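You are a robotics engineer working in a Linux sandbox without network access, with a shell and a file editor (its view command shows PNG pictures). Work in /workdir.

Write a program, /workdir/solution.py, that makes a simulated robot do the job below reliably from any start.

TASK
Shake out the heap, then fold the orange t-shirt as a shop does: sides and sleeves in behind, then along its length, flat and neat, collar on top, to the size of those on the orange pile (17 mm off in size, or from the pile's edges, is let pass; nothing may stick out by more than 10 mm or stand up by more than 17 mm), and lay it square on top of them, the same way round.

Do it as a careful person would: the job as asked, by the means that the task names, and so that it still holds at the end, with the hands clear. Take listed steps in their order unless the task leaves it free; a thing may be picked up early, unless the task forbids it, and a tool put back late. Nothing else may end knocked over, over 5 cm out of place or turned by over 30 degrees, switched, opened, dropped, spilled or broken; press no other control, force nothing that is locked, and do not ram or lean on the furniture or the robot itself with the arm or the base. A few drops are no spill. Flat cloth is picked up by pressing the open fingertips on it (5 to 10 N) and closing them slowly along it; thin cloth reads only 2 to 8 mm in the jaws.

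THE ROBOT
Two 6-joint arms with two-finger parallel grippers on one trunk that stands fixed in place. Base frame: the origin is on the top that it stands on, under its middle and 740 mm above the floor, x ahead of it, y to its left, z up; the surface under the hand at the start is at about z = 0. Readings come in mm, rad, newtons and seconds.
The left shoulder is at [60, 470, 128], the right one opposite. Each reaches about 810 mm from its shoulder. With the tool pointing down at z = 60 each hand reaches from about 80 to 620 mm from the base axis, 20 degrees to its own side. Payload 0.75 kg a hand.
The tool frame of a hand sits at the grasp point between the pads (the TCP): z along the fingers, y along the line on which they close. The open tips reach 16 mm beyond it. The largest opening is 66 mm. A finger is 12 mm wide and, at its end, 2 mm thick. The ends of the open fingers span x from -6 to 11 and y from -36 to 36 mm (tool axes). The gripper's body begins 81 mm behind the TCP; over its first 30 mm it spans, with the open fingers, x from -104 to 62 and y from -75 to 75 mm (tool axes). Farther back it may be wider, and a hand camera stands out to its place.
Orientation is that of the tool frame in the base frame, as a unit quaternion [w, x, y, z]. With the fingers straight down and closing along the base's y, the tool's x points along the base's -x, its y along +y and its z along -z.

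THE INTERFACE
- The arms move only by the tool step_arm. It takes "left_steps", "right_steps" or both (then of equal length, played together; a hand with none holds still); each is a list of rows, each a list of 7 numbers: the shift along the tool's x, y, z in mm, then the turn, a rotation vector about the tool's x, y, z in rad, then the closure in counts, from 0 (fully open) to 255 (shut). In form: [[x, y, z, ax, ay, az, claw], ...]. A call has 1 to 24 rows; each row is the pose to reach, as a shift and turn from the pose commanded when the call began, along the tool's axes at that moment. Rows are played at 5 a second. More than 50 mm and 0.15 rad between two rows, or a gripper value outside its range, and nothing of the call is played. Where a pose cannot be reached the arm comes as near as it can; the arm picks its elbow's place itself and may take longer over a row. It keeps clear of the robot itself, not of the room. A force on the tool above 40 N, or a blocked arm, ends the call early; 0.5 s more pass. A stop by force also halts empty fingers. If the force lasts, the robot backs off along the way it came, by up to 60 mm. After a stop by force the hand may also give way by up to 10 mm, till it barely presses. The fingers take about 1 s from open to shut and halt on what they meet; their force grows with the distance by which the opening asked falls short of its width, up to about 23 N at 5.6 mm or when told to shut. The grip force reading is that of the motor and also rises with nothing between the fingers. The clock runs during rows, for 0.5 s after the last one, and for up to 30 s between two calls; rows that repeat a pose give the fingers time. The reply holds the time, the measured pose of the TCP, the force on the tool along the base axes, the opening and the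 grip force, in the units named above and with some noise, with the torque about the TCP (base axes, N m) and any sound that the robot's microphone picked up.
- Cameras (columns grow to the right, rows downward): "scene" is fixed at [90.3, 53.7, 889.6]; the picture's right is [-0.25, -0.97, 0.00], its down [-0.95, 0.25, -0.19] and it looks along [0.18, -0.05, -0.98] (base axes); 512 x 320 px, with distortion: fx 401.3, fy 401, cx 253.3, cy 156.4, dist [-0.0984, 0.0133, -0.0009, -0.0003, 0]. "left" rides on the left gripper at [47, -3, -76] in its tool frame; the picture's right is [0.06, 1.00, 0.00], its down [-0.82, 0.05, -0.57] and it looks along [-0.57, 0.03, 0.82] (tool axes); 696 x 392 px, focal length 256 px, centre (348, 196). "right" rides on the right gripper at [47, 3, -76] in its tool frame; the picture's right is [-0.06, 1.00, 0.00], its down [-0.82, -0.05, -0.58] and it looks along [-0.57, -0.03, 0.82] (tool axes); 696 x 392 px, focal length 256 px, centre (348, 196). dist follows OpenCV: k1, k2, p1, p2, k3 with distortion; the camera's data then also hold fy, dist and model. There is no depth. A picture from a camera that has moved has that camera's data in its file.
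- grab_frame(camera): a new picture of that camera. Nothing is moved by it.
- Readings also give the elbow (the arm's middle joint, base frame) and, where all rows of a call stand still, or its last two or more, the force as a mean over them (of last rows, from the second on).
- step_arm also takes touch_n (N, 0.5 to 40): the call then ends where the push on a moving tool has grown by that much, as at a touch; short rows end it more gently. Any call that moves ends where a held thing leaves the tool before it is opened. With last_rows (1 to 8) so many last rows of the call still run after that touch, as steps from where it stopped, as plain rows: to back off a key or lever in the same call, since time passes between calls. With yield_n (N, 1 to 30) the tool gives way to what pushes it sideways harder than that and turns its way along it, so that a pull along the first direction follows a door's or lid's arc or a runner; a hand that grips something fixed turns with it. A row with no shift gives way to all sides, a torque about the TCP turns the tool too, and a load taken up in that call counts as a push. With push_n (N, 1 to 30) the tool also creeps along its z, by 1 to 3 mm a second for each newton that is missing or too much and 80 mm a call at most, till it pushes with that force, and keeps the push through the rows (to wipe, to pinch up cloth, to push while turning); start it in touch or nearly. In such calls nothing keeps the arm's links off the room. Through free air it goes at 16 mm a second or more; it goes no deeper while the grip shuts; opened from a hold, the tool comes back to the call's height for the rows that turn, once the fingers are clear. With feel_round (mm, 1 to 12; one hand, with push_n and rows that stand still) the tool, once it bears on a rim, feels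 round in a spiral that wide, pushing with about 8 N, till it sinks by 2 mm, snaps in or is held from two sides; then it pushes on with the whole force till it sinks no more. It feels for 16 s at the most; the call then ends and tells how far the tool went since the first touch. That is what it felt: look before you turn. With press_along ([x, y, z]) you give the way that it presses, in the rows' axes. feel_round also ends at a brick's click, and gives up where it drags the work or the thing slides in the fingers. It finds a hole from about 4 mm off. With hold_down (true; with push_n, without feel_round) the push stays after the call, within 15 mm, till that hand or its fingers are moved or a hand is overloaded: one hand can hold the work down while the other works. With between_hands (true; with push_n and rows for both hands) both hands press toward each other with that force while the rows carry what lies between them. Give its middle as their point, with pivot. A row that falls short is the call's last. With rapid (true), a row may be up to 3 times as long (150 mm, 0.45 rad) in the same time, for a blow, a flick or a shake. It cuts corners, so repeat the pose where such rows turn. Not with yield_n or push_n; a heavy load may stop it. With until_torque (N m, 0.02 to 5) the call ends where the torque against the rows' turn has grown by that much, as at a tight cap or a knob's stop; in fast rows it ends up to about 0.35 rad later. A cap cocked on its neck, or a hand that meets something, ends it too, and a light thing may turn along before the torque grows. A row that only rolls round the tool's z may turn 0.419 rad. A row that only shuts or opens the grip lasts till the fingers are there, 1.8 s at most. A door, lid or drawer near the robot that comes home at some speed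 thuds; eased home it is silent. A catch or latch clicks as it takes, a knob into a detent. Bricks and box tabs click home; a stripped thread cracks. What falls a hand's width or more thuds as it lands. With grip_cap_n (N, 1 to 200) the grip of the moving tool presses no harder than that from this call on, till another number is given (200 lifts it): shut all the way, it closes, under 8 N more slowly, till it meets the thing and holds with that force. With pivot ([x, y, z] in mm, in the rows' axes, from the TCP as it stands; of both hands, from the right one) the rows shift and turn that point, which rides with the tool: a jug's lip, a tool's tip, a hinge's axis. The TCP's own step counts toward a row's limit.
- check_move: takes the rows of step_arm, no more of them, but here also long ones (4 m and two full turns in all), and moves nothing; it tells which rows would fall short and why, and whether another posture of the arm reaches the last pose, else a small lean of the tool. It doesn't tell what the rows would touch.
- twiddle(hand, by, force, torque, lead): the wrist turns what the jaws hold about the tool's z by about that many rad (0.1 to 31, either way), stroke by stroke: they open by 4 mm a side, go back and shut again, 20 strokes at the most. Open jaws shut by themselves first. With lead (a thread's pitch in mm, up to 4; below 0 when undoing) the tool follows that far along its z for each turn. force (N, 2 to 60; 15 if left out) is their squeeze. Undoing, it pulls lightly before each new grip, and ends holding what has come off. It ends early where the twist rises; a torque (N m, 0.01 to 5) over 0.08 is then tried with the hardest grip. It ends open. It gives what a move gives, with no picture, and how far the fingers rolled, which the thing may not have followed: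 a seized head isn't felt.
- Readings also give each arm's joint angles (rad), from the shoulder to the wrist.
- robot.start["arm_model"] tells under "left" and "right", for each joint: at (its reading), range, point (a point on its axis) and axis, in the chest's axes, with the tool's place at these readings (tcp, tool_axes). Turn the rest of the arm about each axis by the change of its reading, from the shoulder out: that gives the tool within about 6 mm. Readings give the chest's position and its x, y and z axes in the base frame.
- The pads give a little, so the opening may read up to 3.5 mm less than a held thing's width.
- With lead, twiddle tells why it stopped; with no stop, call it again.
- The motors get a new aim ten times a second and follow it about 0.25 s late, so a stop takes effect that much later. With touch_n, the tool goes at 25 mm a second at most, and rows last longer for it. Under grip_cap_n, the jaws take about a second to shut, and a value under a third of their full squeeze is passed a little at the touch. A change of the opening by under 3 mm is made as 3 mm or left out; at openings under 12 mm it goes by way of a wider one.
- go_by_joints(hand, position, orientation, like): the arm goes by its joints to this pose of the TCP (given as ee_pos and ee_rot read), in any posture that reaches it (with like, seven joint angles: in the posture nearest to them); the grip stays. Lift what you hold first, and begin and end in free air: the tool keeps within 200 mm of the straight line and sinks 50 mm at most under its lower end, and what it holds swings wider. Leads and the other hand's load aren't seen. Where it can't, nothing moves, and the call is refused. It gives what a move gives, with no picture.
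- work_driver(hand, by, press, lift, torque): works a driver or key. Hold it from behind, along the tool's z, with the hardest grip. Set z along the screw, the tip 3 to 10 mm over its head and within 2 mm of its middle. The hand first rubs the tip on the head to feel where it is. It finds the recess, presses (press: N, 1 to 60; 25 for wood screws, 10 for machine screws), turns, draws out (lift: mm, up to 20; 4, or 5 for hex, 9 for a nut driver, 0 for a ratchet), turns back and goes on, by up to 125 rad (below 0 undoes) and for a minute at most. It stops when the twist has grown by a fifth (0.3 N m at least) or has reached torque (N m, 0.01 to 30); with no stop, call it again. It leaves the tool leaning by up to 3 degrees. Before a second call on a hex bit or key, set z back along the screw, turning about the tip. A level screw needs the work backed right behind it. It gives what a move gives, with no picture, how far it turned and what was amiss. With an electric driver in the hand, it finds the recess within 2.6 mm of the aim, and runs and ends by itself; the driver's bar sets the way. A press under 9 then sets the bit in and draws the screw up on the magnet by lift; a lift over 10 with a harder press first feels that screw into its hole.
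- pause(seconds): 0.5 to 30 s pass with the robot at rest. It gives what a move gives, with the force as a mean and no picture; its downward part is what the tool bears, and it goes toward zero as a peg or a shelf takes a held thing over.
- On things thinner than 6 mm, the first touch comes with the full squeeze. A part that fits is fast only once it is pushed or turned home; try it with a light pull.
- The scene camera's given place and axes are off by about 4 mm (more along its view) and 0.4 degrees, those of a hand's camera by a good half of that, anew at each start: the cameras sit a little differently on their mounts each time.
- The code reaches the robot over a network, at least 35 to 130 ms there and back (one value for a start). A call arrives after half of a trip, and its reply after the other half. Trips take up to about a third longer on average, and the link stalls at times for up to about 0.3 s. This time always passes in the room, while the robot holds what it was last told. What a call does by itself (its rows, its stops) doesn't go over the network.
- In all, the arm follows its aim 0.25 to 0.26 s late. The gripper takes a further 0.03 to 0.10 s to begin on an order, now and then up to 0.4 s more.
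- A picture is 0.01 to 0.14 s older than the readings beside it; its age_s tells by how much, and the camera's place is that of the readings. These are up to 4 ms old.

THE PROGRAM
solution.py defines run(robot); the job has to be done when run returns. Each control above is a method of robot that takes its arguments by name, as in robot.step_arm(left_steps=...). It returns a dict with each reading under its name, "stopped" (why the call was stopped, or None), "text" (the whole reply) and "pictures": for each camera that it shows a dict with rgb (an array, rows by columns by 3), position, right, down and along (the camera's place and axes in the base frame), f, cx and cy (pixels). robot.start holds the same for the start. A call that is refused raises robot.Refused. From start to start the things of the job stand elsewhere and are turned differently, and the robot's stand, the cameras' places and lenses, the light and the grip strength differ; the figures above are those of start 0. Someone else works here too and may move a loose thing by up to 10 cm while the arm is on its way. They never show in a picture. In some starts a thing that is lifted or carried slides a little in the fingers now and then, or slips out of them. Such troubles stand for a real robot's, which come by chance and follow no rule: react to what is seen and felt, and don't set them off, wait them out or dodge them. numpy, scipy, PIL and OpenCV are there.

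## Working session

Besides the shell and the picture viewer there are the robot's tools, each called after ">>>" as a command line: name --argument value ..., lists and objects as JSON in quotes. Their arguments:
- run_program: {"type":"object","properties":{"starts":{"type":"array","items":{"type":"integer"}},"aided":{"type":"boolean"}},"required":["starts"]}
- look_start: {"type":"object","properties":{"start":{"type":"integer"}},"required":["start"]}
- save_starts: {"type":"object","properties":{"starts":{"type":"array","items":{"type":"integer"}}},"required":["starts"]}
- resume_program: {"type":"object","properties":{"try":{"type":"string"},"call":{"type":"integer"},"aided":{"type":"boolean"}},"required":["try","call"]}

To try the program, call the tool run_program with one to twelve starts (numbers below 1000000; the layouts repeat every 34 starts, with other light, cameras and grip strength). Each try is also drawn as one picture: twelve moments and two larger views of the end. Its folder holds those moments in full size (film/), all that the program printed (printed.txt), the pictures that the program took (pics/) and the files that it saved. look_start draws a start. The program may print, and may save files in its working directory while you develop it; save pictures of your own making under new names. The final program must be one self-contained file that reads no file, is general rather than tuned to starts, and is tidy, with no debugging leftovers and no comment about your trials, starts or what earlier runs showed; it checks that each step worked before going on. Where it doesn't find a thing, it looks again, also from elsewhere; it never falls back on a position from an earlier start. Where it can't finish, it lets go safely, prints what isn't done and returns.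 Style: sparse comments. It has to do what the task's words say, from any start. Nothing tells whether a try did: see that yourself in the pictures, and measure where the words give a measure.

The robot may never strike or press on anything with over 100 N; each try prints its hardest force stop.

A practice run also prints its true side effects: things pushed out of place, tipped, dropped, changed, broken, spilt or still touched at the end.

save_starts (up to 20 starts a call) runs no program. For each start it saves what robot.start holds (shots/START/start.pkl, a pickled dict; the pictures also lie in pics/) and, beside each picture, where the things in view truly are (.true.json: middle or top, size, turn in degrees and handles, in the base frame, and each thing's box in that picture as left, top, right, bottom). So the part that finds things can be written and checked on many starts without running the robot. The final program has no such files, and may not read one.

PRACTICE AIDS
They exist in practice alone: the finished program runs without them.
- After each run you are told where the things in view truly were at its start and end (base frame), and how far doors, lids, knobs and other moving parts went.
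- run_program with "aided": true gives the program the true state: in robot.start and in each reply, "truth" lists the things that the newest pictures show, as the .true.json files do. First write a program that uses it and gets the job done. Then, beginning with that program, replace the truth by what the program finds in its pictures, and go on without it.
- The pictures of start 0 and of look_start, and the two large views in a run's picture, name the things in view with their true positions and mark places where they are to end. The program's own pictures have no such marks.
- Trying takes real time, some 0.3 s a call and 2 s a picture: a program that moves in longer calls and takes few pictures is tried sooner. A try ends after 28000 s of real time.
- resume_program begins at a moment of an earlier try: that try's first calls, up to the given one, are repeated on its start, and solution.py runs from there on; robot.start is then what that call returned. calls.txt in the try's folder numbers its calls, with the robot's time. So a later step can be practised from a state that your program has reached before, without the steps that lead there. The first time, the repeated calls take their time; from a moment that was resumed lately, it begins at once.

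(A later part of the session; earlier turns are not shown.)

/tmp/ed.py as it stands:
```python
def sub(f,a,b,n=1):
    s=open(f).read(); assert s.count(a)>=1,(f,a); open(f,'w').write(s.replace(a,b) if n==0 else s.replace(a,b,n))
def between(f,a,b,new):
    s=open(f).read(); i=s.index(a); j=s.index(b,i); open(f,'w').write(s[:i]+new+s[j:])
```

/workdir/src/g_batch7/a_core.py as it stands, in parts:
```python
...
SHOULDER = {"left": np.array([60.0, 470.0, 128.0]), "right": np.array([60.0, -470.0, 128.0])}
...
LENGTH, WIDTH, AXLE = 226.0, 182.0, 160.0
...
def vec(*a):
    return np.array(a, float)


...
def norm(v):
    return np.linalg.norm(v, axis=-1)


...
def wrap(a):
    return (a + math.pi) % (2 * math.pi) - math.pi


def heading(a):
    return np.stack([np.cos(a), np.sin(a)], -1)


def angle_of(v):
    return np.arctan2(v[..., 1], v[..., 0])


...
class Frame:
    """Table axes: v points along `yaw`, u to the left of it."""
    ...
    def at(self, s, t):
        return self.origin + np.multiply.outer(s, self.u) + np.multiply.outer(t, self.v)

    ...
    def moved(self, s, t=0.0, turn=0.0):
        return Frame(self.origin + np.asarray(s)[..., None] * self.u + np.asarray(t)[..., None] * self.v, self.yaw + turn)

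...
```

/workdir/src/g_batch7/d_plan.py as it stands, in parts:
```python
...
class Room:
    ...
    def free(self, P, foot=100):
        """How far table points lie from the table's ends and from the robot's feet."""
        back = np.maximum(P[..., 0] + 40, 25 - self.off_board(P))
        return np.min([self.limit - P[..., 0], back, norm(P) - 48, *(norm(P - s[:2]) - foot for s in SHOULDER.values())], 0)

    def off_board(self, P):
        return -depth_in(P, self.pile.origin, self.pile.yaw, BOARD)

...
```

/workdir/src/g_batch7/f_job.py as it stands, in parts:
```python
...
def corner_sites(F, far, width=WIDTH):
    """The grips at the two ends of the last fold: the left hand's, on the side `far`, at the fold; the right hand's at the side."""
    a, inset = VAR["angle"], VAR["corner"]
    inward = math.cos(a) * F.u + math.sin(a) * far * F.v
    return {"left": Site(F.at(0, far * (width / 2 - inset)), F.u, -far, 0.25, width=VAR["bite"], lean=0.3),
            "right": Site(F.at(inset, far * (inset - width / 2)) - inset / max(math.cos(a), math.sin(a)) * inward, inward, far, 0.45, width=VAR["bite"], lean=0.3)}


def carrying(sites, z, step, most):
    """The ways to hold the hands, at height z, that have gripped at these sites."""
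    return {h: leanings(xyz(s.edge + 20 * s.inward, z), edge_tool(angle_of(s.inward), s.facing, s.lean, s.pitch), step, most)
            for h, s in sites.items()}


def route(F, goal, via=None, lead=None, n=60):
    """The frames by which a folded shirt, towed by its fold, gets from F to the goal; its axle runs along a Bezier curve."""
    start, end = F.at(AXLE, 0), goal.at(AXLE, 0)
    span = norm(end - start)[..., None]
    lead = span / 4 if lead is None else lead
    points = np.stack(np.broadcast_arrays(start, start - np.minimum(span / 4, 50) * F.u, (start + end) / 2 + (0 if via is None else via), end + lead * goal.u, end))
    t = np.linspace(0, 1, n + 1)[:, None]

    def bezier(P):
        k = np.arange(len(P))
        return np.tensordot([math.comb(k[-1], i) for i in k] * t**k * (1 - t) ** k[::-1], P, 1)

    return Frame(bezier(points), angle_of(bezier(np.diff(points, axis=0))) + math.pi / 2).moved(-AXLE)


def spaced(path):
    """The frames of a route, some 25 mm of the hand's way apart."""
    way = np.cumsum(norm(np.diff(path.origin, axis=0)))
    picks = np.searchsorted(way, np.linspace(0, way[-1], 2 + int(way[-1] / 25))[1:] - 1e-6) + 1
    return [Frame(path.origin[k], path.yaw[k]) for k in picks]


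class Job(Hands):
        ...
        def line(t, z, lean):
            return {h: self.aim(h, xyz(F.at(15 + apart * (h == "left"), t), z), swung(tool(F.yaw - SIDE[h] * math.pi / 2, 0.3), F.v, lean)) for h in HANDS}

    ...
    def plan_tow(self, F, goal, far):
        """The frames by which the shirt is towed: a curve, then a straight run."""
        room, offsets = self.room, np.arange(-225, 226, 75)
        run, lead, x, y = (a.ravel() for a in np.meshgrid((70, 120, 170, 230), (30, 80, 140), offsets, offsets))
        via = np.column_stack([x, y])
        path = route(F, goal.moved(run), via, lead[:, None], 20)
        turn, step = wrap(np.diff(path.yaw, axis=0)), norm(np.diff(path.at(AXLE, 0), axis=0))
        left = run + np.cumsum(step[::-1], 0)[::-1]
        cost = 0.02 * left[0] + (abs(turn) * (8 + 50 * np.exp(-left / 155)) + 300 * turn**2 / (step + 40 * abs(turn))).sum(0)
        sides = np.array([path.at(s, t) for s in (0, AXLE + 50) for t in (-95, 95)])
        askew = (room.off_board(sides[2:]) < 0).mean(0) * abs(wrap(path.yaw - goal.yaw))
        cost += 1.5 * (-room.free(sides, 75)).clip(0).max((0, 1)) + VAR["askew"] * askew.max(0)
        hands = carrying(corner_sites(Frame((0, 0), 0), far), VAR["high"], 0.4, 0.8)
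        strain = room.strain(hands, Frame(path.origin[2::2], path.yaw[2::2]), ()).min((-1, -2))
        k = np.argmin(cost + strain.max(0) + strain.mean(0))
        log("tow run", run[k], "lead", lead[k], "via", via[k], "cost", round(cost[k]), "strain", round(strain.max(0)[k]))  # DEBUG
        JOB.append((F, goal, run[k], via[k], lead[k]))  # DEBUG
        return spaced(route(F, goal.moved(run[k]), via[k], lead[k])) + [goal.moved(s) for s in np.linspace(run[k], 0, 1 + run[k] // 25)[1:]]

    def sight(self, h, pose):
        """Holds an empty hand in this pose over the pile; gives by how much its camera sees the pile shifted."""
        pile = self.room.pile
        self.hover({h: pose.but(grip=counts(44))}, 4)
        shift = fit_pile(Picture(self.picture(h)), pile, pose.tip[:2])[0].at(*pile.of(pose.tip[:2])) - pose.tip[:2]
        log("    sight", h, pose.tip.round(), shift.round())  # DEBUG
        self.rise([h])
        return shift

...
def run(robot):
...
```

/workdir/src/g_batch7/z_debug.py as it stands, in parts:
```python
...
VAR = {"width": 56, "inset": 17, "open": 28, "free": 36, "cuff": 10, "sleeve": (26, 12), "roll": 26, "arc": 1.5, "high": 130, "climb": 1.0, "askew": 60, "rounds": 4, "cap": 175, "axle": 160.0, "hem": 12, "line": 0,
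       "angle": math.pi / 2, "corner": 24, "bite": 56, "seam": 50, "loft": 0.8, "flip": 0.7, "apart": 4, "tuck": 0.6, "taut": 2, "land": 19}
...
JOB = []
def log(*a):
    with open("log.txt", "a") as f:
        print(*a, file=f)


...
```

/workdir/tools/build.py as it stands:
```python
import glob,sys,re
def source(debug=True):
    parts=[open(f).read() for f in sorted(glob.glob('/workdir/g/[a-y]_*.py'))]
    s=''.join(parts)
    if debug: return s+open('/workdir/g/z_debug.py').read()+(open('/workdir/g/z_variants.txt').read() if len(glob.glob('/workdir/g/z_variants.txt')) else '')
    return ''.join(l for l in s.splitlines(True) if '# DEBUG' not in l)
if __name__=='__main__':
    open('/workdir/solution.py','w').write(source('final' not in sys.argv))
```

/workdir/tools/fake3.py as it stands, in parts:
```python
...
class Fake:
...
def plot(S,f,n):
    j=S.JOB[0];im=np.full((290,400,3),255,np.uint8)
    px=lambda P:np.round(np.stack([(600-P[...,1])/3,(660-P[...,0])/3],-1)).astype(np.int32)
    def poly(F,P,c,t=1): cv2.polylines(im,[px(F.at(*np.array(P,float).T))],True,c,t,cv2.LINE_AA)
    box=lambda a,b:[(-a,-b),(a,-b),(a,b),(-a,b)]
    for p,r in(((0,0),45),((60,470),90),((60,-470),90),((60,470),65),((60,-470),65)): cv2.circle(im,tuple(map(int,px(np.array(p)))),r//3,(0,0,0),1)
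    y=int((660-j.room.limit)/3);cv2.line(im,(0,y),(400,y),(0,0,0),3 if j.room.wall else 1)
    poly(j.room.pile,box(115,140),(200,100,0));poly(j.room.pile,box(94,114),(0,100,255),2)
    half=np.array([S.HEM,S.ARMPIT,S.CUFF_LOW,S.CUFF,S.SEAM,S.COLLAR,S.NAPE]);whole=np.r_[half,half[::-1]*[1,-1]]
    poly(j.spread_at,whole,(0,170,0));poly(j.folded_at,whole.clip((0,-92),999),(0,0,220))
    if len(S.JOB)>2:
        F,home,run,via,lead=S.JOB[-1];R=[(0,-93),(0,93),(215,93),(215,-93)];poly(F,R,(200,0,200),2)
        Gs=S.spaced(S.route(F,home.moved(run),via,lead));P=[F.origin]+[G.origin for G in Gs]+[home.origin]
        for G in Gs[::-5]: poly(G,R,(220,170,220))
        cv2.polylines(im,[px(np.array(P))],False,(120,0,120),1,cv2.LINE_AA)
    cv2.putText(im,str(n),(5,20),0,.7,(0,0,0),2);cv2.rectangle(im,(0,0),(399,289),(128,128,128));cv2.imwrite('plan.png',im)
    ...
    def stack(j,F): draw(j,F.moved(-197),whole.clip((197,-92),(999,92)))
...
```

View /workdir/view/a.png

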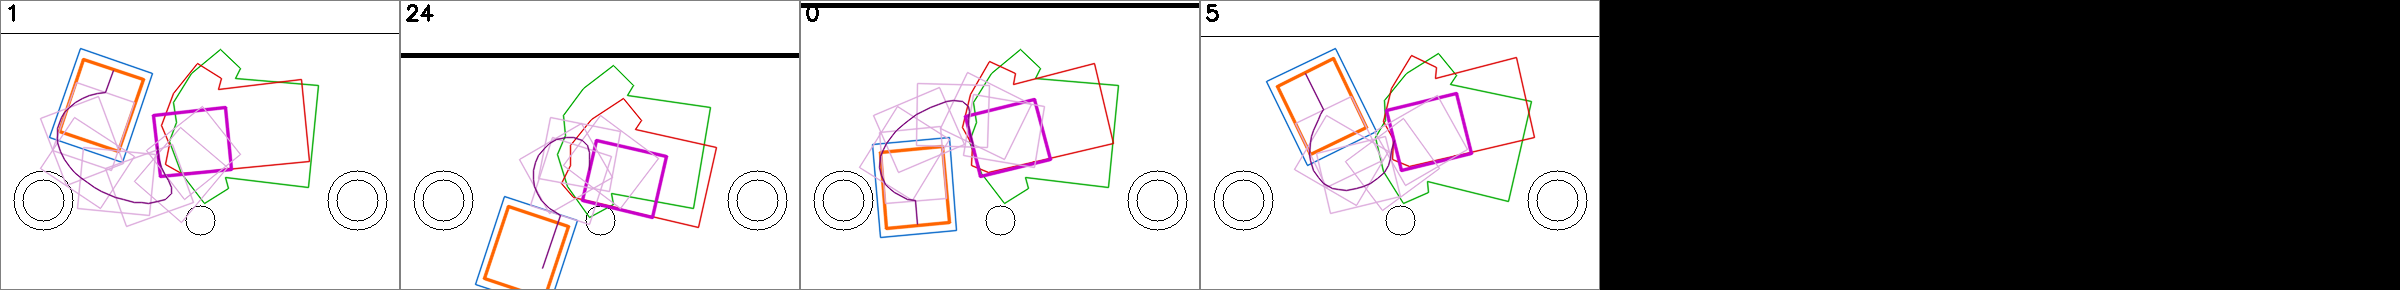

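```bash
cd /workdir && cat tools/ed.py && python3 - <<'E'
import sys;sys.path.insert(0,'tools')
from ed import sub,between
f='g/f_job.py'
sub(f,'''def route(F, goal, via=None, lead=None, n=60):
    """The frames by which a folded shirt, towed by its fold, gets from F to the goal; its axle runs along a Bezier curve."""
    start, end = F.at(AXLE, 0), goal.at(AXLE, 0)
    span = norm(end - start)[..., None]
    lead = span / 4 if lead is None else lead
    points = np.stack(np.broadcast_arrays(start, start - np.minimum(span / 4, 50) * F.u, (start + end) / 2 + (0 if via is None else via), end + lead * goal.u, end))
''','''def route(F, goal, via, lead, axle, n=60):
    """The frames of a shirt's fold on its way from F to the goal, while the point `axle` behind it runs along a Bezier curve."""
    start, end = F.moved(axle), goal.moved(axle)
    points = np.stack([P.origin for P in (start, start.moved(-np.minimum(norm(end.origin - start.origin) / 4, 50)),
                                          Frame((start.origin + end.origin) / 2 + via, 0), end.moved(lead), end)])
''')
sub(f,"+ math.pi / 2).moved(-AXLE)","+ math.pi / 2).moved(-axle)")
between(f,'''        room, offsets = self.room, np.arange(-225, 226, 75)''','''    def sight(''','''        room, offsets = self.room, np.arange(-225, 226, 75)
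        run, lead, axle, *via = (a.ravel() for a in np.meshgrid((70, 130, 200), (30, 80, 140), AXLE * vec(1, 0.75, 0.5), offsets, offsets))
        via = np.column_stack(via)
        path = route(F, goal.moved(run), via, lead, axle, 20)
        turn, step = wrap(np.diff(path.yaw, axis=0)), norm(np.diff(path.at(0, 0) + axle[:, None] * path.u, axis=0))
        left = run + np.cumsum(step[::-1], 0)[::-1]
        # Turns count the more the later they come, as the shirt's tail lags behind in them.
        cost = 0.02 * left[0] + (abs(turn) * (8 + (50 + 0.6 * (AXLE - axle)) * np.exp(-left / 155)) + 300 * turn**2 / (step + 40 * abs(turn))).sum(0)
        sides = np.array([path.at(s, t) for s in (0, 200) for t in (-95, 95)])
        askew = (room.off_board(sides[2:]) < 0).mean(0) * abs(wrap(path.yaw - goal.yaw))
        cost += 1.5 * (-room.free(sides, 75)).clip(0).max((0, 1)) + VAR["askew"] * askew.max(0)
        hands = carrying(corner_sites(Frame((0, 0), 0), far), VAR["high"], 0.4, 0.8)
        strain = room.strain(hands, Frame(path.origin[2::2], path.yaw[2::2]), ()).min((-1, -2))
        k = np.argmin(cost + 0.7 * strain.max(0) + 0.7 * strain.mean(0))
        log("tow run", run[k], "lead", lead[k], "via", via[k], "axle", axle[k], "cost", round(cost[k]), "strain", round(strain.max(0)[k]))  # DEBUG
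        JOB.append((F, goal, run[k], via[k], lead[k], axle[k]))  # DEBUG
        return spaced(route(F, goal.moved(run[k]), via[k], lead[k], axle[k])) + [goal.moved(s) for s in np.linspace(run[k], 0, 1 + run[k] // 25)[1:]]

''')
sub('tools/fake3.py',"F,home,run,via,lead=S.JOB[-1]","F,home,run,via,lead,axle=S.JOB[-1]")
sub('tools/fake3.py',"S.route(F,home.moved(run),via,lead)","S.route(F,home.moved(run),via,lead,axle)")
E
grep -n "def sight" g/f_job.py; time OMP_NUM_THREADS=1 python3 tools/fake3.py 1 24 0 5 7 2 | sed 's/\[ *[0-9. -]*\] [-0-9.]* c[0-9]* //g' | cut -c1-400
```

```text
def sub(f,a,b,n=1):
    s=open(f).read(); assert s.count(a)>=1,(f,a); open(f,'w').write(s.replace(a,b) if n==0 else s.replace(a,b,n))
def between(f,a,b,new):
    s=open(f).read(); i=s.index(a); j=s.index(b,i); open(f,'w').write(s[:i]+new+s[j:])
403:    def sight(self, h, pose):
1 t=228 cpu=13.6 lim 562 pile [345. 298.] ['size 428 185 stray 1 1 [ 269. -318.] 0.1', 'order 0 drag 290 cost 26', 'size 231 182 stray 1 1 [223. 130.] -3.04', 'tow run 70 lead 30 via [-225   75] axle 80.0 cost 117 strain 36', 'over [-10. -11. -10.  -9.]'] strains [5, 0, 0, 0, 0, 5, 0, 5, 0, 36, 2, 5]
24 t=257 cpu=14.4 lim 496 pile [ -96. -222.] ['size 429 185 stray 1 1 [  70. -313.] -0.23', 'order 1 drag 190 cost 40', 'size 231 183 stray 1 1 [149.  32.] 2.91', 'tow run 130 lead 80 via [75  0] axle 160.0 cost 74 strain 14', 'over [-10. -13. -10. -10.]'] strains [1, 0, 2, 0, 2, 6, 5, 2, 0, 14, 35, 7, 9, 5, 4, 2]
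      towing: right -26 row 3 [[-142.0, 90.0, 80.0]]
      towing: right -17 row 0 [[-142.0, 90.0, 75.0]]
      landed: right -10 row 4 [[-154.0, 53.0, 79.0]]
      landed: right -7 row 0 [[-154.0, 53.0, 97.0]]
0 t=233 cpu=13.0 lim 646 pile [  99. -257.] ['size 428 184 stray 0 1 [ 319. -317.] 0.23', 'order 0 drag 250 cost 26', 'size 231 181 stray 0 1 [222.  82.] -2.9', 'tow run 70 lead 80 via [75 75] axle 120.0 cost 85 strain 24', 'over [-11. -13. -11. -10.]'] strains [6, 0, 0, 0, 0, 4, 0, 6, 2, 24, 1, 6]
5 t=229 cpu=13.5 lim 552 pile [341. 236.] ['size 427 184 stray 1 1 [ 337. -380.] 0.23', 'order 0 drag 250 cost 28', 'size 230 182 stray 1 0 [240.  19.] -2.91', 'tow run 130 lead 30 via [-75  75] axle 80.0 cost 67 strain 10', 'over [-11. -11. -10.  -9.]'] strains [6, 0, 0, 0, 0, 7, 0, 6, 0, 10, 1, 6]
7 t=241 cpu=14.3 lim 504 pile [315. 154.] ['size 427 185 stray 1 1 [ 319. -448.] 0.23', 'order 0 drag 270 cost 32', 'size 230 183 stray 0 0 [220. -28.] -2.91', 'tow run 130 lead 140 via [  0 -75] axle 80.0 cost 95 strain 10', 'over [-10. -12. -10.  -9.]'] strains [7, 14, 2, 0, 0, 10, 3, 7, 0, 10, 1, 7]
2 t=233 cpu=14.3 lim 598 pile [  20. -252.] ['size 429 185 stray 1 1 [ 319. -300.] 0.23', 'order 0 drag 230 cost 24', 'size 231 184 stray 1 1 [229.  82.] -2.91', 'tow run 130 lead 80 via [  75 -150] axle 80.0 cost 68 strain 20', 'over [-10. -13. -10. -11.]'] strains [4, 0, 0, 0, 0, 2, 0, 4, 0, 20, 1, 4]
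real	1m12.639s
user	1m51.862s
sys	0m3.634s
```

```bash
cd /workdir && python3 - <<'E'
import sys;sys.path.insert(0,'tools')
from ed import sub,between
f='g/f_job.py'
between(f,'''        # Turns count the more the later''','''        sides = np.array([path.at''','''        cost = 0.02 * left[0] + (abs(turn) * (8 + 50 * np.exp(-left / 155)) + 300 * turn**2 / (step + 40 * abs(turn))).sum(0)
        # A curve that is tighter than the shirt can follow leaves its tail off the line.
        tail = F.at(AXLE, 0)
        for a, b in itertools.pairwise(path.origin):
            tail = b + AXLE * heading(angle_of(tail - (a + b) / 2))
        lag = LENGTH * abs(wrap(angle_of(tail - path.origin[-1]) - angle_of(goal.u))) * np.exp(-run / AXLE)
        cost += 2 * lag
''')
sub(f,'''"axle", axle[k], "cost"''','''"axle", axle[k], "lag", round(lag[k]), "cost"''')
E
python3 --version; time OMP_NUM_THREADS=1 python3 tools/fake3.py 1 24 0 5 7 2 | sed 's/\[ *[0-9. -]*\] [-0-9.]* c[0-9]* //g' | cut -c1-400
```

```text
Python 3.13.15
1 t=235 cpu=16.5 lim 562 pile [345. 298.] ['size 428 185 stray 1 1 [ 269. -318.] 0.1', 'order 0 drag 290 cost 26', 'size 231 182 stray 1 1 [223. 130.] -3.04', 'tow run 200 lead 140 via [-225 -150] axle 80.0 lag 99 cost 337 strain 79', 'over [-10. -11. -10.  -9.]'] strains [5, 0, 0, 0, 0, 5, 0, 5, 0, 79, 2, 5, 11, 12, 8, 5]
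      stack: right -18 row 8 [[212.0, 314.0, 130.0]]
24 t=258 cpu=17.2 lim 496 pile [ -96. -222.] ['size 429 185 stray 1 1 [  70. -313.] -0.23', 'order 1 drag 190 cost 40', 'size 231 183 stray 1 1 [149.  32.] 2.91', 'tow run 200 lead 30 via [75  0] axle 120.0 lag 64 cost 217 strain 4', 'over [-10. -13. -10. -10.]'] strains [1, 0, 2, 0, 2, 6, 5, 2, 0, 4, 35, 7, 4, 5, 2]
      towing: right -26 row 4 [[-142.0, 90.0, 80.0]]
      towing: right -17 row 0 [[-142.0, 90.0, 75.0]]
      landed: right -10 row 4 [[-154.0, 53.0, 79.0]]
      landed: right -7 row 0 [[-154.0, 53.0, 97.0]]
0 t=244 cpu=14.7 lim 646 pile [  99. -257.] ['size 428 184 stray 0 1 [ 319. -317.] 0.23', 'order 0 drag 250 cost 26', 'size 231 181 stray 0 1 [222.  82.] -2.9', 'tow run 200 lead 30 via [225 -75] axle 120.0 lag 70 cost 215 strain 38', 'over [-11. -13. -11. -10.]'] strains [6, 0, 0, 0, 0, 4, 0, 6, 2, 38, 1, 5, 6]
      stack: left -39 row 15 [[372.0, 15.0, 130.0]]
      stack: gap -4 row 13 [[372.0, 16.0, 130.0], [267.0, 90.0, 130.0]]
      stack: left -46 row 16 [[463.0, 173.0, 130.0]]
5 t=234 cpu=15.7 lim 552 pile [341. 236.] ['size 427 184 stray 1 1 [ 337. -380.] 0.23', 'order 0 drag 250 cost 28', 'size 230 182 stray 1 0 [240.  19.] -2.91', 'tow run 200 lead 30 via [  0 -75] axle 120.0 lag 63 cost 182 strain 14', 'over [-11. -11. -10.  -9.]'] strains [6, 0, 0, 0, 0, 7, 0, 6, 0, 14, 1, 6]
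7 t=243 cpu=15.8 lim 504 pile [315. 154.] ['size 427 185 stray 1 1 [ 319. -448.] 0.23', 'order 0 drag 270 cost 32', 'size 230 183 stray 0 0 [220. -28.] -2.91', 'tow run 200 lead 30 via [-75  75] axle 80.0 lag 105 cost 275 strain 14', 'over [-10. -12. -10.  -9.]'] strains [7, 14, 2, 0, 0, 10, 3, 7, 0, 14, 1, 7]
2 t=236 cpu=15.3 lim 598 pile [  20. -252.] ['size 429 185 stray 1 1 [ 319. -300.] 0.23', 'order 0 drag 230 cost 24', 'size 231 184 stray 1 1 [229.  82.] -2.91', 'tow run 200 lead 30 via [75  0] axle 120.0 lag 62 cost 180 strain 27', 'over [-10. -13. -10. -11.]'] strains [4, 0, 0, 0, 0, 2, 0, 4, 0, 27, 1, 4]
real	1m31.987s
user	2m8.608s
sys	0m4.542s
```

```bash
cd /workdir && python3 - <<'E'
import sys;sys.path.insert(0,'tools')
from ed import sub,between
f='g/f_job.py'
sub(f,'''        for a, b in itertools.pairwise(path.origin):
            tail = b + AXLE * heading(angle_of(tail - (a + b) / 2))
''','''        for hand in route(F, goal.moved(run), via, lead, axle).origin:
            tail = hand + AXLE * heading(angle_of(tail - hand))
''')
sub(f,"cost += 2 * lag","cost += 1.5 * lag")
E
time OMP_NUM_THREADS=1 python3 tools/fake3.py 1 24 0 5 7 2 | sed 's/\[ *[0-9. -]*\] [-0-9.]* c[0-9]* //g' | cut -c1-400
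```

```text
1 t=228 cpu=16.2 lim 562 pile [345. 298.] ['size 428 185 stray 1 1 [ 269. -318.] 0.1', 'order 0 drag 290 cost 26', 'size 231 182 stray 1 1 [223. 130.] -3.04', 'tow run 70 lead 140 via [-225  -75] axle 80.0 lag 96 cost 227 strain 40', 'over [-10. -11. -10.  -9.]'] strains [5, 0, 0, 0, 0, 5, 0, 5, 0, 40, 2, 5]
24 t=256 cpu=17.5 lim 496 pile [ -96. -222.] ['size 429 185 stray 1 1 [  70. -313.] -0.23', 'order 1 drag 190 cost 40', 'size 231 183 stray 1 1 [149.  32.] 2.91', 'tow run 130 lead 80 via [75 75] axle 160.0 lag 1 cost 73 strain 14', 'over [-10. -13. -10. -10.]'] strains [1, 0, 2, 0, 2, 6, 5, 2, 0, 14, 35, 7, 4, 2]
      towing: right -26 row 3 [[-142.0, 90.0, 80.0]]
      towing: right -17 row 0 [[-142.0, 90.0, 75.0]]
      landed: right -10 row 4 [[-154.0, 53.0, 79.0]]
      landed: right -7 row 0 [[-154.0, 53.0, 97.0]]
0 t=242 cpu=16.2 lim 646 pile [  99. -257.] ['size 428 184 stray 0 1 [ 319. -317.] 0.23', 'order 0 drag 250 cost 26', 'size 231 181 stray 0 1 [222.  82.] -2.9', 'tow run 70 lead 80 via [225   0] axle 160.0 lag 3 cost 82 strain 34', 'over [-11. -13. -11. -10.]'] strains [6, 0, 0, 0, 0, 4, 0, 6, 2, 34, 1, 6]
      stack: left -47 row 14 [[404.0, 44.0, 130.0]]
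      stack: left -37 row 6 [[442.0, 136.0, 130.0]]
5 t=235 cpu=16.5 lim 552 pile [341. 236.] ['size 427 184 stray 1 1 [ 337. -380.] 0.23', 'order 0 drag 250 cost 28', 'size 230 182 stray 1 0 [240.  19.] -2.91', 'tow run 130 lead 140 via [0 0] axle 160.0 lag 2 cost 62 strain 20', 'over [-11. -11. -10.  -9.]'] strains [6, 0, 0, 0, 0, 7, 0, 6, 0, 20, 1, 6]
7 t=243 cpu=15.5 lim 504 pile [315. 154.] ['size 427 185 stray 1 1 [ 319. -448.] 0.23', 'order 0 drag 270 cost 32', 'size 230 183 stray 0 0 [220. -28.] -2.91', 'tow run 130 lead 80 via [-75   0] axle 120.0 lag 46 cost 141 strain 20', 'over [-10. -12. -10.  -9.]'] strains [7, 14, 2, 0, 0, 10, 3, 7, 0, 20, 1, 7]
2 t=236 cpu=15.4 lim 598 pile [  20. -252.] ['size 429 185 stray 1 1 [ 319. -300.] 0.23', 'order 0 drag 230 cost 24', 'size 231 184 stray 1 1 [229.  82.] -2.91', 'tow run 130 lead 80 via [ 75 -75] axle 160.0 lag 2 cost 62 strain 28', 'over [-10. -13. -10. -11.]'] strains [4, 0, 0, 0, 0, 2, 0, 4, 0, 28, 1, 4]
real	1m48.781s
user	2m11.134s
sys	0m4.736s
```

```bash
cd /workdir && python3 - <<'E'
import sys;sys.path.insert(0,'tools')
from ed import sub,between
f='g/f_job.py'
sub(f,'''        hands = carrying(corner_sites(Frame((0, 0), 0), far), VAR["high"], 0.4, 0.8)
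''','''        roll = wrap(angle_of(-far * path.v) - angle_of(path.at(0, 70 * far) - SHOULDER["left"][:2]))
        cost += 300 * (abs(roll).max(0) - 2.6).clip(0)
        hands = carrying(corner_sites(Frame((0, 0), 0), far), VAR["high"], 0.4, 0.8)
''')
E
time OMP_NUM_THREADS=1 python3 tools/fake3.py 0 3 4 6 9 12 13 20 | sed 's/\[ *[0-9. -]*\] [-0-9.]* c[0-9]* //g' | cut -c1-400; cat tools/variants.py
```

```text
0 t=233 cpu=14.8 lim 646 pile [  99. -257.] ['size 428 184 stray 0 1 [ 319. -317.] 0.23', 'order 0 drag 250 cost 26', 'size 231 181 stray 0 1 [222.  82.] -2.9', 'tow run 70 lead 140 via [ 75 -75] axle 120.0 lag 45 cost 136 strain 24', 'over [-11. -13. -11. -10.]'] strains [6, 0, 0, 0, 0, 4, 0, 6, 2, 24, 1, 6]
3 t=231 cpu=15.3 lim 742 pile [ 150. -202.] ['size 428 183 stray 1 1 [ 401. -349.] 0.37', 'order 0 drag 190 cost 28', 'size 229 180 stray 1 1 [271. -24.] -2.77', 'tow run 70 lead 140 via [ 75 -75] axle 160.0 lag 4 cost 69 strain 15', 'over [-11. -12. -10. -10.]'] strains [5, 4, 0, 0, 0, 6, 0, 5, 4, 15, 2, 5]
4 t=235 cpu=14.1 lim 550 pile [  -7. -217.] ['size 427 184 stray 1 1 [ 270. -330.] 0.1', 'order 0 drag 290 cost 25', 'size 230 182 stray 1 0 [221. 117.] -3.03', 'tow run 70 lead 80 via [75 75] axle 160.0 lag 1 cost 41 strain 10', 'over [-10. -11. -11. -10.]'] strains [4, 0, 0, 0, 0, 14, 0, 4, 0, 10, 1, 4]
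6 t=233 cpu=14.1 lim 542 pile [314. 333.] ['size 429 182 stray 1 1 [ 269. -318.] 0.1', 'order 0 drag 290 cost 26', 'size 229 180 stray 0 0 [220. 129.] -3.04', 'tow run 70 lead 140 via [-225  -75] axle 80.0 lag 84 cost 202 strain 50', 'over [-10. -11. -10.  -9.]'] strains [5, 0, 0, 0, 0, 5, 0, 5, 0, 50, 1, 5]
      landed: right -31 row 2 [[413.0, 110.0, 184.0]]
9 t=235 cpu=14.4 lim 690 pile [  78. -217.] ['size 427 183 stray 0 0 [ 400. -348.] 0.37', 'order 0 drag 250 cost 26', 'size 231 180 stray 1 1 [247.  33.] -2.76', 'tow run 130 lead 30 via [75 75] axle 160.0 lag 1 cost 64 strain 20', 'over [-11. -11. -11. -11.]'] strains [5, 5, 0, 0, 0, 6, 0, 5, 0, 20, 1, 5]
12 t=235 cpu=13.6 lim 556 pile [321. 254.] ['size 429 185 stray 1 1 [ 301. -331.] 0.17', 'order 0 drag 230 cost 28', 'size 232 183 stray 0 1 [234.  55.] -2.97', 'tow run 130 lead 30 via [-225   75] axle 160.0 lag 2 cost 88 strain 53', 'over [-10. -12. -10.  -9.]'] strains [6, 0, 0, 0, 0, 5, 0, 6, 0, 53, 1, 6]
      stack: left -4 row 13 [[71.0, 344.0, 130.0]]
13 t=234 cpu=14.0 lim 560 pile [324. 267.] ['size 428 184 stray 1 0 [ 301. -331.] 0.17', 'order 0 drag 230 cost 28', 'size 231 181 stray 1 1 [233.  53.] -2.97', 'tow run 70 lead 140 via [-75 -75] axle 160.0 lag 4 cost 76 strain 55', 'over [-11. -10. -10.  -9.]'] strains [6, 0, 0, 0, 0, 5, 0, 6, 0, 55, 1, 6]
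20 t=235 cpu=14.1 lim 552 pile [351. 309.] ['size 428 184 stray 1 0 [ 270. -317.] 0.1', 'order 0 drag 250 cost 28', 'size 230 182 stray 0 0 [227.  92.] -3.04', 'tow run 200 lead 140 via [-150  -75] axle 80.0 lag 46 cost 135 strain 34', 'over [-10. -11. -10.  -9.]'] strains [5, 0, 0, 0, 0, 5, 0, 5, 0, 34, 1, 4, 5, 5]
      stack: left -6 row 16 [[89.0, 352.0, 130.0]]
import sys,pickle,numpy as np
# variants.py "{start:{...},...}"
V=eval(sys.argv[1]);ids={}
for k,n in enumerate(V):
    ids[int(np.asarray(pickle.load(open(f'/workdir/shots/{n}/start.pkl','rb'))['pictures']['scene']['position']).dot([7,13,29]))]=k
assert len(ids)==len(V)
open('/workdir/g/z_variants.txt','w').write(f'VARIANTS = {list(V.values())}\nIDS = {ids}\n')
real	1m44.708s
user	2m34.939s
sys	0m4.811s
```

>>> save_starts --starts '[544,545,546,547,548,549,553,554,556,557,564,568]'

```text
shots/544: start.pkl, pics/000_scene.true.json, pics/000_right.true.json, pics/000_left.true.json
shots/545: start.pkl, pics/000_scene.true.json, pics/000_right.true.json, pics/000_left.true.json
shots/546: start.pkl, pics/000_scene.true.json, pics/000_right.true.json, pics/000_left.true.json
shots/547: start.pkl, pics/000_scene.true.json, pics/000_right.true.json, pics/000_left.true.json
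shots/548: start.pkl, pics/000_scene.true.json, pics/000_right.true.json, pics/000_left.true.json
shots/549: start.pkl, pics/000_scene.true.json, pics/000_right.true.json, pics/000_left.true.json
shots/553: start.pkl, pics/000_scene.true.json, pics/000_right.true.json, pics/000_left.true.json
shots/554: start.pkl, pics/000_scene.true.json, pics/000_right.true.json, pics/000_left.true.json
shots/556: start.pkl, pics/000_scene.true.json, pics/000_right.true.json, pics/000_left.true.json
shots/557: start.pkl, pics/000_scene.true.json, pics/000_right.true.json, pics/000_left.true.json
shots/564: start.pkl, pics/000_scene.true.json, pics/000_right.true.json, pics/000_left.true.json
shots/568: start.pkl, pics/000_scene.true.json, pics/000_right.true.json, pics/000_left.true.json
```

```bash
cd /workdir && python3 tools/variants.py "{544:dict(axle=140.),545:dict(axle=140.,hem=5),546:dict(axle=160.,hem=5),547:dict(axle=160.),548:dict(axle=175.),549:dict(axle=160.),553:dict(axle=140.,hem=5),554:dict(axle=160.),556:dict(axle=140.),557:dict(axle=160.,hem=5),564:dict(axle=140.),568:dict(axle=160.)}" && python3 tools/build.py && rm -rf src/g_batch7 && cp -r g src/g_batch7
```

```text
(no output)
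```

>>> run_program --starts '[544,545,546,547,548,549,553,554,556,557,564,568]' --aided true

```text
start 544: the program ran to its end; ended at 224 s after 124 calls; force stops 0; side effects: none; picture: runs/029_start544/film.png
truly, at the start (base frame, mm): orange t-shirt middle [296.0, 54.0, 32.0], its own corners (two of the hem, then the upper outer ends) [[225.0, 17.0, 1.0], [288.0, 54.0, 1.0], [382.0, -17.0, 1.0], [214.0, 101.0, 1.0]], the middle of its top edge [382.0, 68.0, 5.0], 21% lying open; folded orange t-shirt middle [99.0, -257.0, 39.0], turned -95.0 degrees; folded orange t-shirt middle [109.0, -259.0, 18.0], turned -98.0 degrees; shirt board middle [96.0, -252.0, 4.0], turned -97.0 degrees
truly, at the end (base frame, mm): orange t-shirt middle [89.0, -247.0, 62.0], its own corners (two of the hem, then the upper outer ends) [[174.0, -219.0, 58.0], [168.0, -296.0, 60.0], [92.0, -341.0, 58.0], [96.0, -175.0, 67.0]], the middle of its top edge [210.0, -250.0, 51.0], 30% lying open; folded orange t-shirt middle [99.0, -257.0, 39.0], turned -95.0 degrees; folded orange t-shirt middle [109.0, -259.0, 18.0], turned -98.0 degrees; shirt board middle [96.0, -252.0, 4.0], turned -97.0 degrees

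start 545: the program ran to its end; ended at 254 s after 141 calls; force stops 0; side effects: none; picture: runs/029_start545/film.png
truly, at the start (base frame, mm): orange t-shirt middle [114.0, 34.0, 32.0], its own corners (two of the hem, then the upper outer ends) [[191.0, 16.0, 1.0], [119.0, 29.0, 1.0], [94.0, 143.0, 1.0], [145.0, -56.0, 1.0]], the middle of its top edge [39.0, 80.0, 5.0], 21% lying open; folded orange t-shirt middle [345.0, 298.0, 39.0], turned 71.0 degrees; folded orange t-shirt middle [335.0, 295.0, 18.0], turned 69.0 degrees; shirt board middle [346.0, 292.0, 4.0], turned 70.0 degrees
truly, at the end (base frame, mm): orange t-shirt middle [363.0, 280.0, 62.0], its own corners (two of the hem, then the upper outer ends) [[275.0, 285.0, 58.0], [315.0, 352.0, 62.0], [378.0, 377.0, 59.0], [304.0, 242.0, 59.0]], the middle of its top edge [245.0, 296.0, 51.0], 31% lying open; folded orange t-shirt middle [350.0, 285.0, 39.0], turned 65.0 degrees; folded orange t-shirt middle [335.0, 295.0, 18.0], turned 69.0 degrees; shirt board middle [346.0, 292.0, 4.0], turned 70.0 degrees

start 546: the program ran to its end; ended at 233 s after 124 calls; force stops 0; side effects: none; picture: runs/029_start546/film.png
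truly, at the start (base frame, mm): orange t-shirt middle [260.0, 128.0, 32.0], its own corners (two of the hem, then the upper outer ends) [[181.0, 114.0, 1.0], [252.0, 131.0, 1.0], [322.0, 36.0, 1.0], [195.0, 198.0, 1.0]], the middle of its top edge [346.0, 117.0, 5.0], 21% lying open
truly, at the end (base frame, mm): orange t-shirt middle [-9.0, -208.0, 55.0], its own corners (two of the hem, then the upper outer ends) [[56.0, -165.0, 59.0], [67.0, -240.0, 59.0], [37.0, -223.0, 69.0], [17.0, -144.0, 47.0]], the middle of its top edge [115.0, -189.0, 51.0], 31% lying open

start 547: the program ran to its end; ended at 229 s after 127 calls; force stops 0; side effects: none; picture: runs/029_start547/film.png
truly, at the start (base frame, mm): orange t-shirt middle [390.0, 28.0, 32.0], its own corners (two of the hem, then the upper outer ends) [[313.0, 4.0, 1.0], [382.0, 29.0, 1.0], [462.0, -57.0, 1.0], [317.0, 89.0, 1.0]], the middle of its top edge [477.0, 26.0, 5.0], 21% lying open; folded orange t-shirt middle [150.0, -202.0, 39.0], turned -83.0 degrees; folded orange t-shirt middle [162.0, -193.0, 18.0], turned -85.0 degrees; shirt board middle [147.0, -198.0, 4.0], turned -84.0 degrees
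truly, at the end (base frame, mm): orange t-shirt middle [128.0, -197.0, 61.0], its own corners (two of the hem, then the upper outer ends) [[189.0, -138.0, 61.0], [201.0, -225.0, 58.0], [185.0, -205.0, 54.0], [158.0, -212.0, 71.0]], the middle of its top edge [253.0, -169.0, 52.0], 31% lying open; folded orange t-shirt middle [150.0, -202.0, 39.0], turned -83.0 degrees; folded orange t-shirt middle [162.0, -193.0, 18.0], turned -85.0 degrees

start 548: the program ran to its end; ended at 225 s after 124 calls; force stops 0; side effects: none; picture: runs/029_start548/film.png
truly, at the start (base frame, mm): orange t-shirt middle [225.0, 64.0, 32.0], its own corners (two of the hem, then the upper outer ends) [[149.0, 87.0, 1.0], [220.0, 69.0, 1.0], [237.0, -47.0, 1.0], [200.0, 155.0, 1.0]], the middle of its top edge [296.0, 13.0, 5.0], 21% lying open; folded orange t-shirt middle [-7.0, -217.0, 39.0], turned -73.0 degrees; folded orange t-shirt middle [2.0, -206.0, 18.0], turned -75.0 degrees; shirt board middle [-11.0, -213.0, 4.0], turned -74.0 degrees
truly, at the end (base frame, mm): orange t-shirt middle [-35.0, -214.0, 61.0], its own corners (two of the hem, then the upper outer ends) [[7.0, -135.0, 59.0], [48.0, -248.0, 58.0], [40.0, -193.0, 53.0], [11.0, -235.0, 68.0]], the middle of its top edge [76.0, -169.0, 51.0], 29% lying open

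start 549: the program ran to its end; ended at 265 s after 142 calls; force stops 0; side effects: none; picture: runs/029_start549/film.png
truly, at the start (base frame, mm): orange t-shirt middle [167.0, -41.0, 32.0], its own corners (two of the hem, then the upper outer ends) [[244.0, -19.0, 1.0], [175.0, -43.0, 1.0], [98.0, 46.0, 1.0], [238.0, -104.0, 1.0]], the middle of its top edge [80.0, -36.0, 5.0], 21% lying open; folded orange t-shirt middle [341.0, 236.0, 39.0], turned 116.0 degrees; folded orange t-shirt middle [334.0, 231.0, 18.0], turned 113.0 degrees; shirt board middle [346.0, 233.0, 4.0], turned 114.0 degrees
truly, at the end (base frame, mm): orange t-shirt middle [380.0, 244.0, 60.0], its own corners (two of the hem, then the upper outer ends) [[347.0, 167.0, 60.0], [297.0, 251.0, 56.0], [374.0, 197.0, 72.0], [373.0, 213.0, 63.0]], the middle of its top edge [276.0, 178.0, 51.0], 32% lying open; folded orange t-shirt middle [347.0, 237.0, 39.0], turned 118.0 degrees; folded orange t-shirt middle [334.0, 231.0, 18.0], turned 113.0 degrees; shirt board middle [346.0, 233.0, 4.0], turned 114.0 degrees

start 553: the program ran to its end; ended at 221 s after 124 calls; force stops 0; side effects: none; picture: runs/029_start553/film.png
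truly, at the start (base frame, mm): orange t-shirt middle [351.0, 128.0, 32.0], its own corners (two of the hem, then the upper outer ends) [[271.0, 121.0, 1.0], [344.0, 131.0, 1.0], [404.0, 31.0, 1.0], [293.0, 203.0, 1.0]], the middle of its top edge [436.0, 109.0, 5.0], 21% lying open; folded orange t-shirt middle [78.0, -217.0, 39.0], turned -91.0 degrees; folded orange t-shirt middle [88.0, -215.0, 18.0], turned -94.0 degrees; shirt board middle [75.0, -213.0, 4.0], turned -92.0 degrees
truly, at the end (base frame, mm): orange t-shirt middle [63.0, -170.0, 52.0], its own corners (two of the hem, then the upper outer ends) [[139.0, -128.0, 55.0], [152.0, -220.0, 65.0], [85.0, -298.0, 61.0], [51.0, -67.0, 8.0]], the middle of its top edge [184.0, -156.0, 51.0], 32% lying open; folded orange t-shirt middle [78.0, -217.0, 39.0], turned -91.0 degrees

start 554: the program ran to its end; ended at 221 s after 125 calls; force stops 0; side effects: none; picture: runs/029_start554/film.png
truly, at the start (base frame, mm): orange t-shirt middle [407.0, 89.0, 32.0], its own corners (two of the hem, then the upper outer ends) [[328.0, 75.0, 1.0], [400.0, 91.0, 1.0], [468.0, -4.0, 1.0], [343.0, 159.0, 1.0]], the middle of its top edge [493.0, 76.0, 5.0], 20% lying open; folded orange t-shirt middle [120.0, -252.0, 39.0], turned -94.0 degrees; folded orange t-shirt middle [130.0, -253.0, 18.0], turned -96.0 degrees; shirt board middle [118.0, -247.0, 4.0], turned -95.0 degrees
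truly, at the end (base frame, mm): orange t-shirt middle [121.0, -260.0, 62.0], its own corners (two of the hem, then the upper outer ends) [[220.0, -250.0, 57.0], [185.0, -308.0, 61.0], [163.0, -266.0, 62.0], [121.0, -291.0, 73.0]], the middle of its top edge [236.0, -278.0, 49.0], 28% lying open; folded orange t-shirt middle [120.0, -252.0, 39.0], turned -94.0 degrees; folded orange t-shirt middle [130.0, -253.0, 18.0], turned -96.0 degrees; shirt board middle [118.0, -247.0, 4.0], turned -95.0 degrees

start 556: the program ran to its end; ended at 248 s after 141 calls; force stops 0; side effects: none; picture: runs/029_start556/film.png
truly, at the start (base frame, mm): orange t-shirt middle [171.0, -88.0, 32.0], its own corners (two of the hem, then the upper outer ends) [[251.0, -87.0, 1.0], [177.0, -92.0, 1.0], [126.0, 13.0, 1.0], [223.0, -168.0, 1.0]], the middle of its top edge [87.0, -62.0, 5.0], 21% lying open; folded orange t-shirt middle [321.0, 253.0, 39.0], turned 95.0 degrees; folded orange t-shirt middle [309.0, 246.0, 18.0], turned 93.0 degrees; shirt board middle [325.0, 249.0, 4.0], turned 94.0 degrees
truly, at the end (base frame, mm): orange t-shirt middle [341.0, 241.0, 60.0], its own corners (two of the hem, then the upper outer ends) [[253.0, 211.0, 60.0], [271.0, 297.0, 55.0], [343.0, 361.0, 50.0], [306.0, 206.0, 58.0]], the middle of its top edge [219.0, 224.0, 51.0], 31% lying open; folded orange t-shirt middle [322.0, 253.0, 39.0], turned 95.0 degrees; folded orange t-shirt middle [309.0, 246.0, 18.0], turned 93.0 degrees; shirt board middle [325.0, 249.0, 4.0], turned 94.0 degrees

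start 557: the program ran to its end; ended at 254 s after 142 calls; force stops 0; side effects: none; picture: runs/029_start557/film.png
truly, at the start (base frame, mm): orange t-shirt middle [189.0, -71.0, 32.0], its own corners (two of the hem, then the upper outer ends) [[263.0, -99.0, 1.0], [194.0, -77.0, 1.0], [183.0, 40.0, 1.0], [208.0, -164.0, 1.0]], the middle of its top edge [121.0, -16.0, 5.0], 21% lying open; folded orange t-shirt middle [324.0, 267.0, 39.0], turned 101.0 degrees; folded orange t-shirt middle [313.0, 255.0, 18.0], turned 99.0 degrees; shirt board middle [327.0, 263.0, 4.0], turned 100.0 degrees
truly, at the end (base frame, mm): orange t-shirt middle [334.0, 261.0, 61.0], its own corners (two of the hem, then the upper outer ends) [[257.0, 236.0, 61.0], [242.0, 332.0, 53.0], [305.0, 278.0, 55.0], [285.0, 254.0, 59.0]], the middle of its top edge [218.0, 233.0, 49.0], 31% lying open; folded orange t-shirt middle [330.0, 264.0, 39.0], turned 96.0 degrees; folded orange t-shirt middle [313.0, 255.0, 18.0], turned 98.0 degrees; shirt board middle [327.0, 263.0, 4.0], turned 100.0 degrees

start 564: the program ran to its end; ended at 254 s after 147 calls; force stops 0; side effects: none; picture: runs/029_start564/film.png
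truly, at the start (base frame, mm): orange t-shirt middle [176.0, 81.0, 32.0], its own corners (two of the hem, then the upper outer ends) [[255.0, 75.0, 1.0], [182.0, 77.0, 1.0], [140.0, 186.0, 1.0], [221.0, -2.0, 1.0]], the middle of its top edge [95.0, 114.0, 5.0], 21% lying open; folded orange t-shirt middle [351.0, 309.0, 39.0], turned 92.0 degrees; folded orange t-shirt middle [341.0, 304.0, 18.0], turned 89.0 degrees; shirt board middle [354.0, 304.0, 4.0], turned 90.0 degrees
truly, at the end (base frame, mm): orange t-shirt middle [361.0, 267.0, 58.0], its own corners (two of the hem, then the upper outer ends) [[290.0, 246.0, 58.0], [277.0, 323.0, 55.0], [357.0, 392.0, 52.0], [344.0, 201.0, 28.0]], the middle of its top edge [252.0, 217.0, 32.0], 30% lying open; folded orange t-shirt middle [351.0, 309.0, 39.0], turned 92.0 degrees; folded orange t-shirt middle [341.0, 304.0, 18.0], turned 89.0 degrees; shirt board middle [354.0, 304.0, 4.0], turned 90.0 degrees

start 568: the program ran to its end; ended at 211 s after 108 calls; force stops 0; side effects: none; picture: runs/029_start568/film.png
truly, at the start (base frame, mm): orange t-shirt middle [156.0, 54.0, 32.0], its own corners (two of the hem, then the upper outer ends) [[76.0, 49.0, 1.0], [149.0, 58.0, 1.0], [206.0, -45.0, 1.0], [100.0, 131.0, 1.0]], the middle of its top edge [240.0, 32.0, 5.0], 21% lying open
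truly, at the end (base frame, mm): orange t-shirt middle [160.0, -14.0, 15.0], its own corners (two of the hem, then the upper outer ends) [[127.0, 71.0, 4.0], [232.0, 40.0, 6.0], [209.0, -21.0, 17.0], [203.0, 15.0, 26.0]], the middle of its top edge [208.0, 95.0, 2.0], 29% lying open
Trouble: an arm did not get where it should.
```

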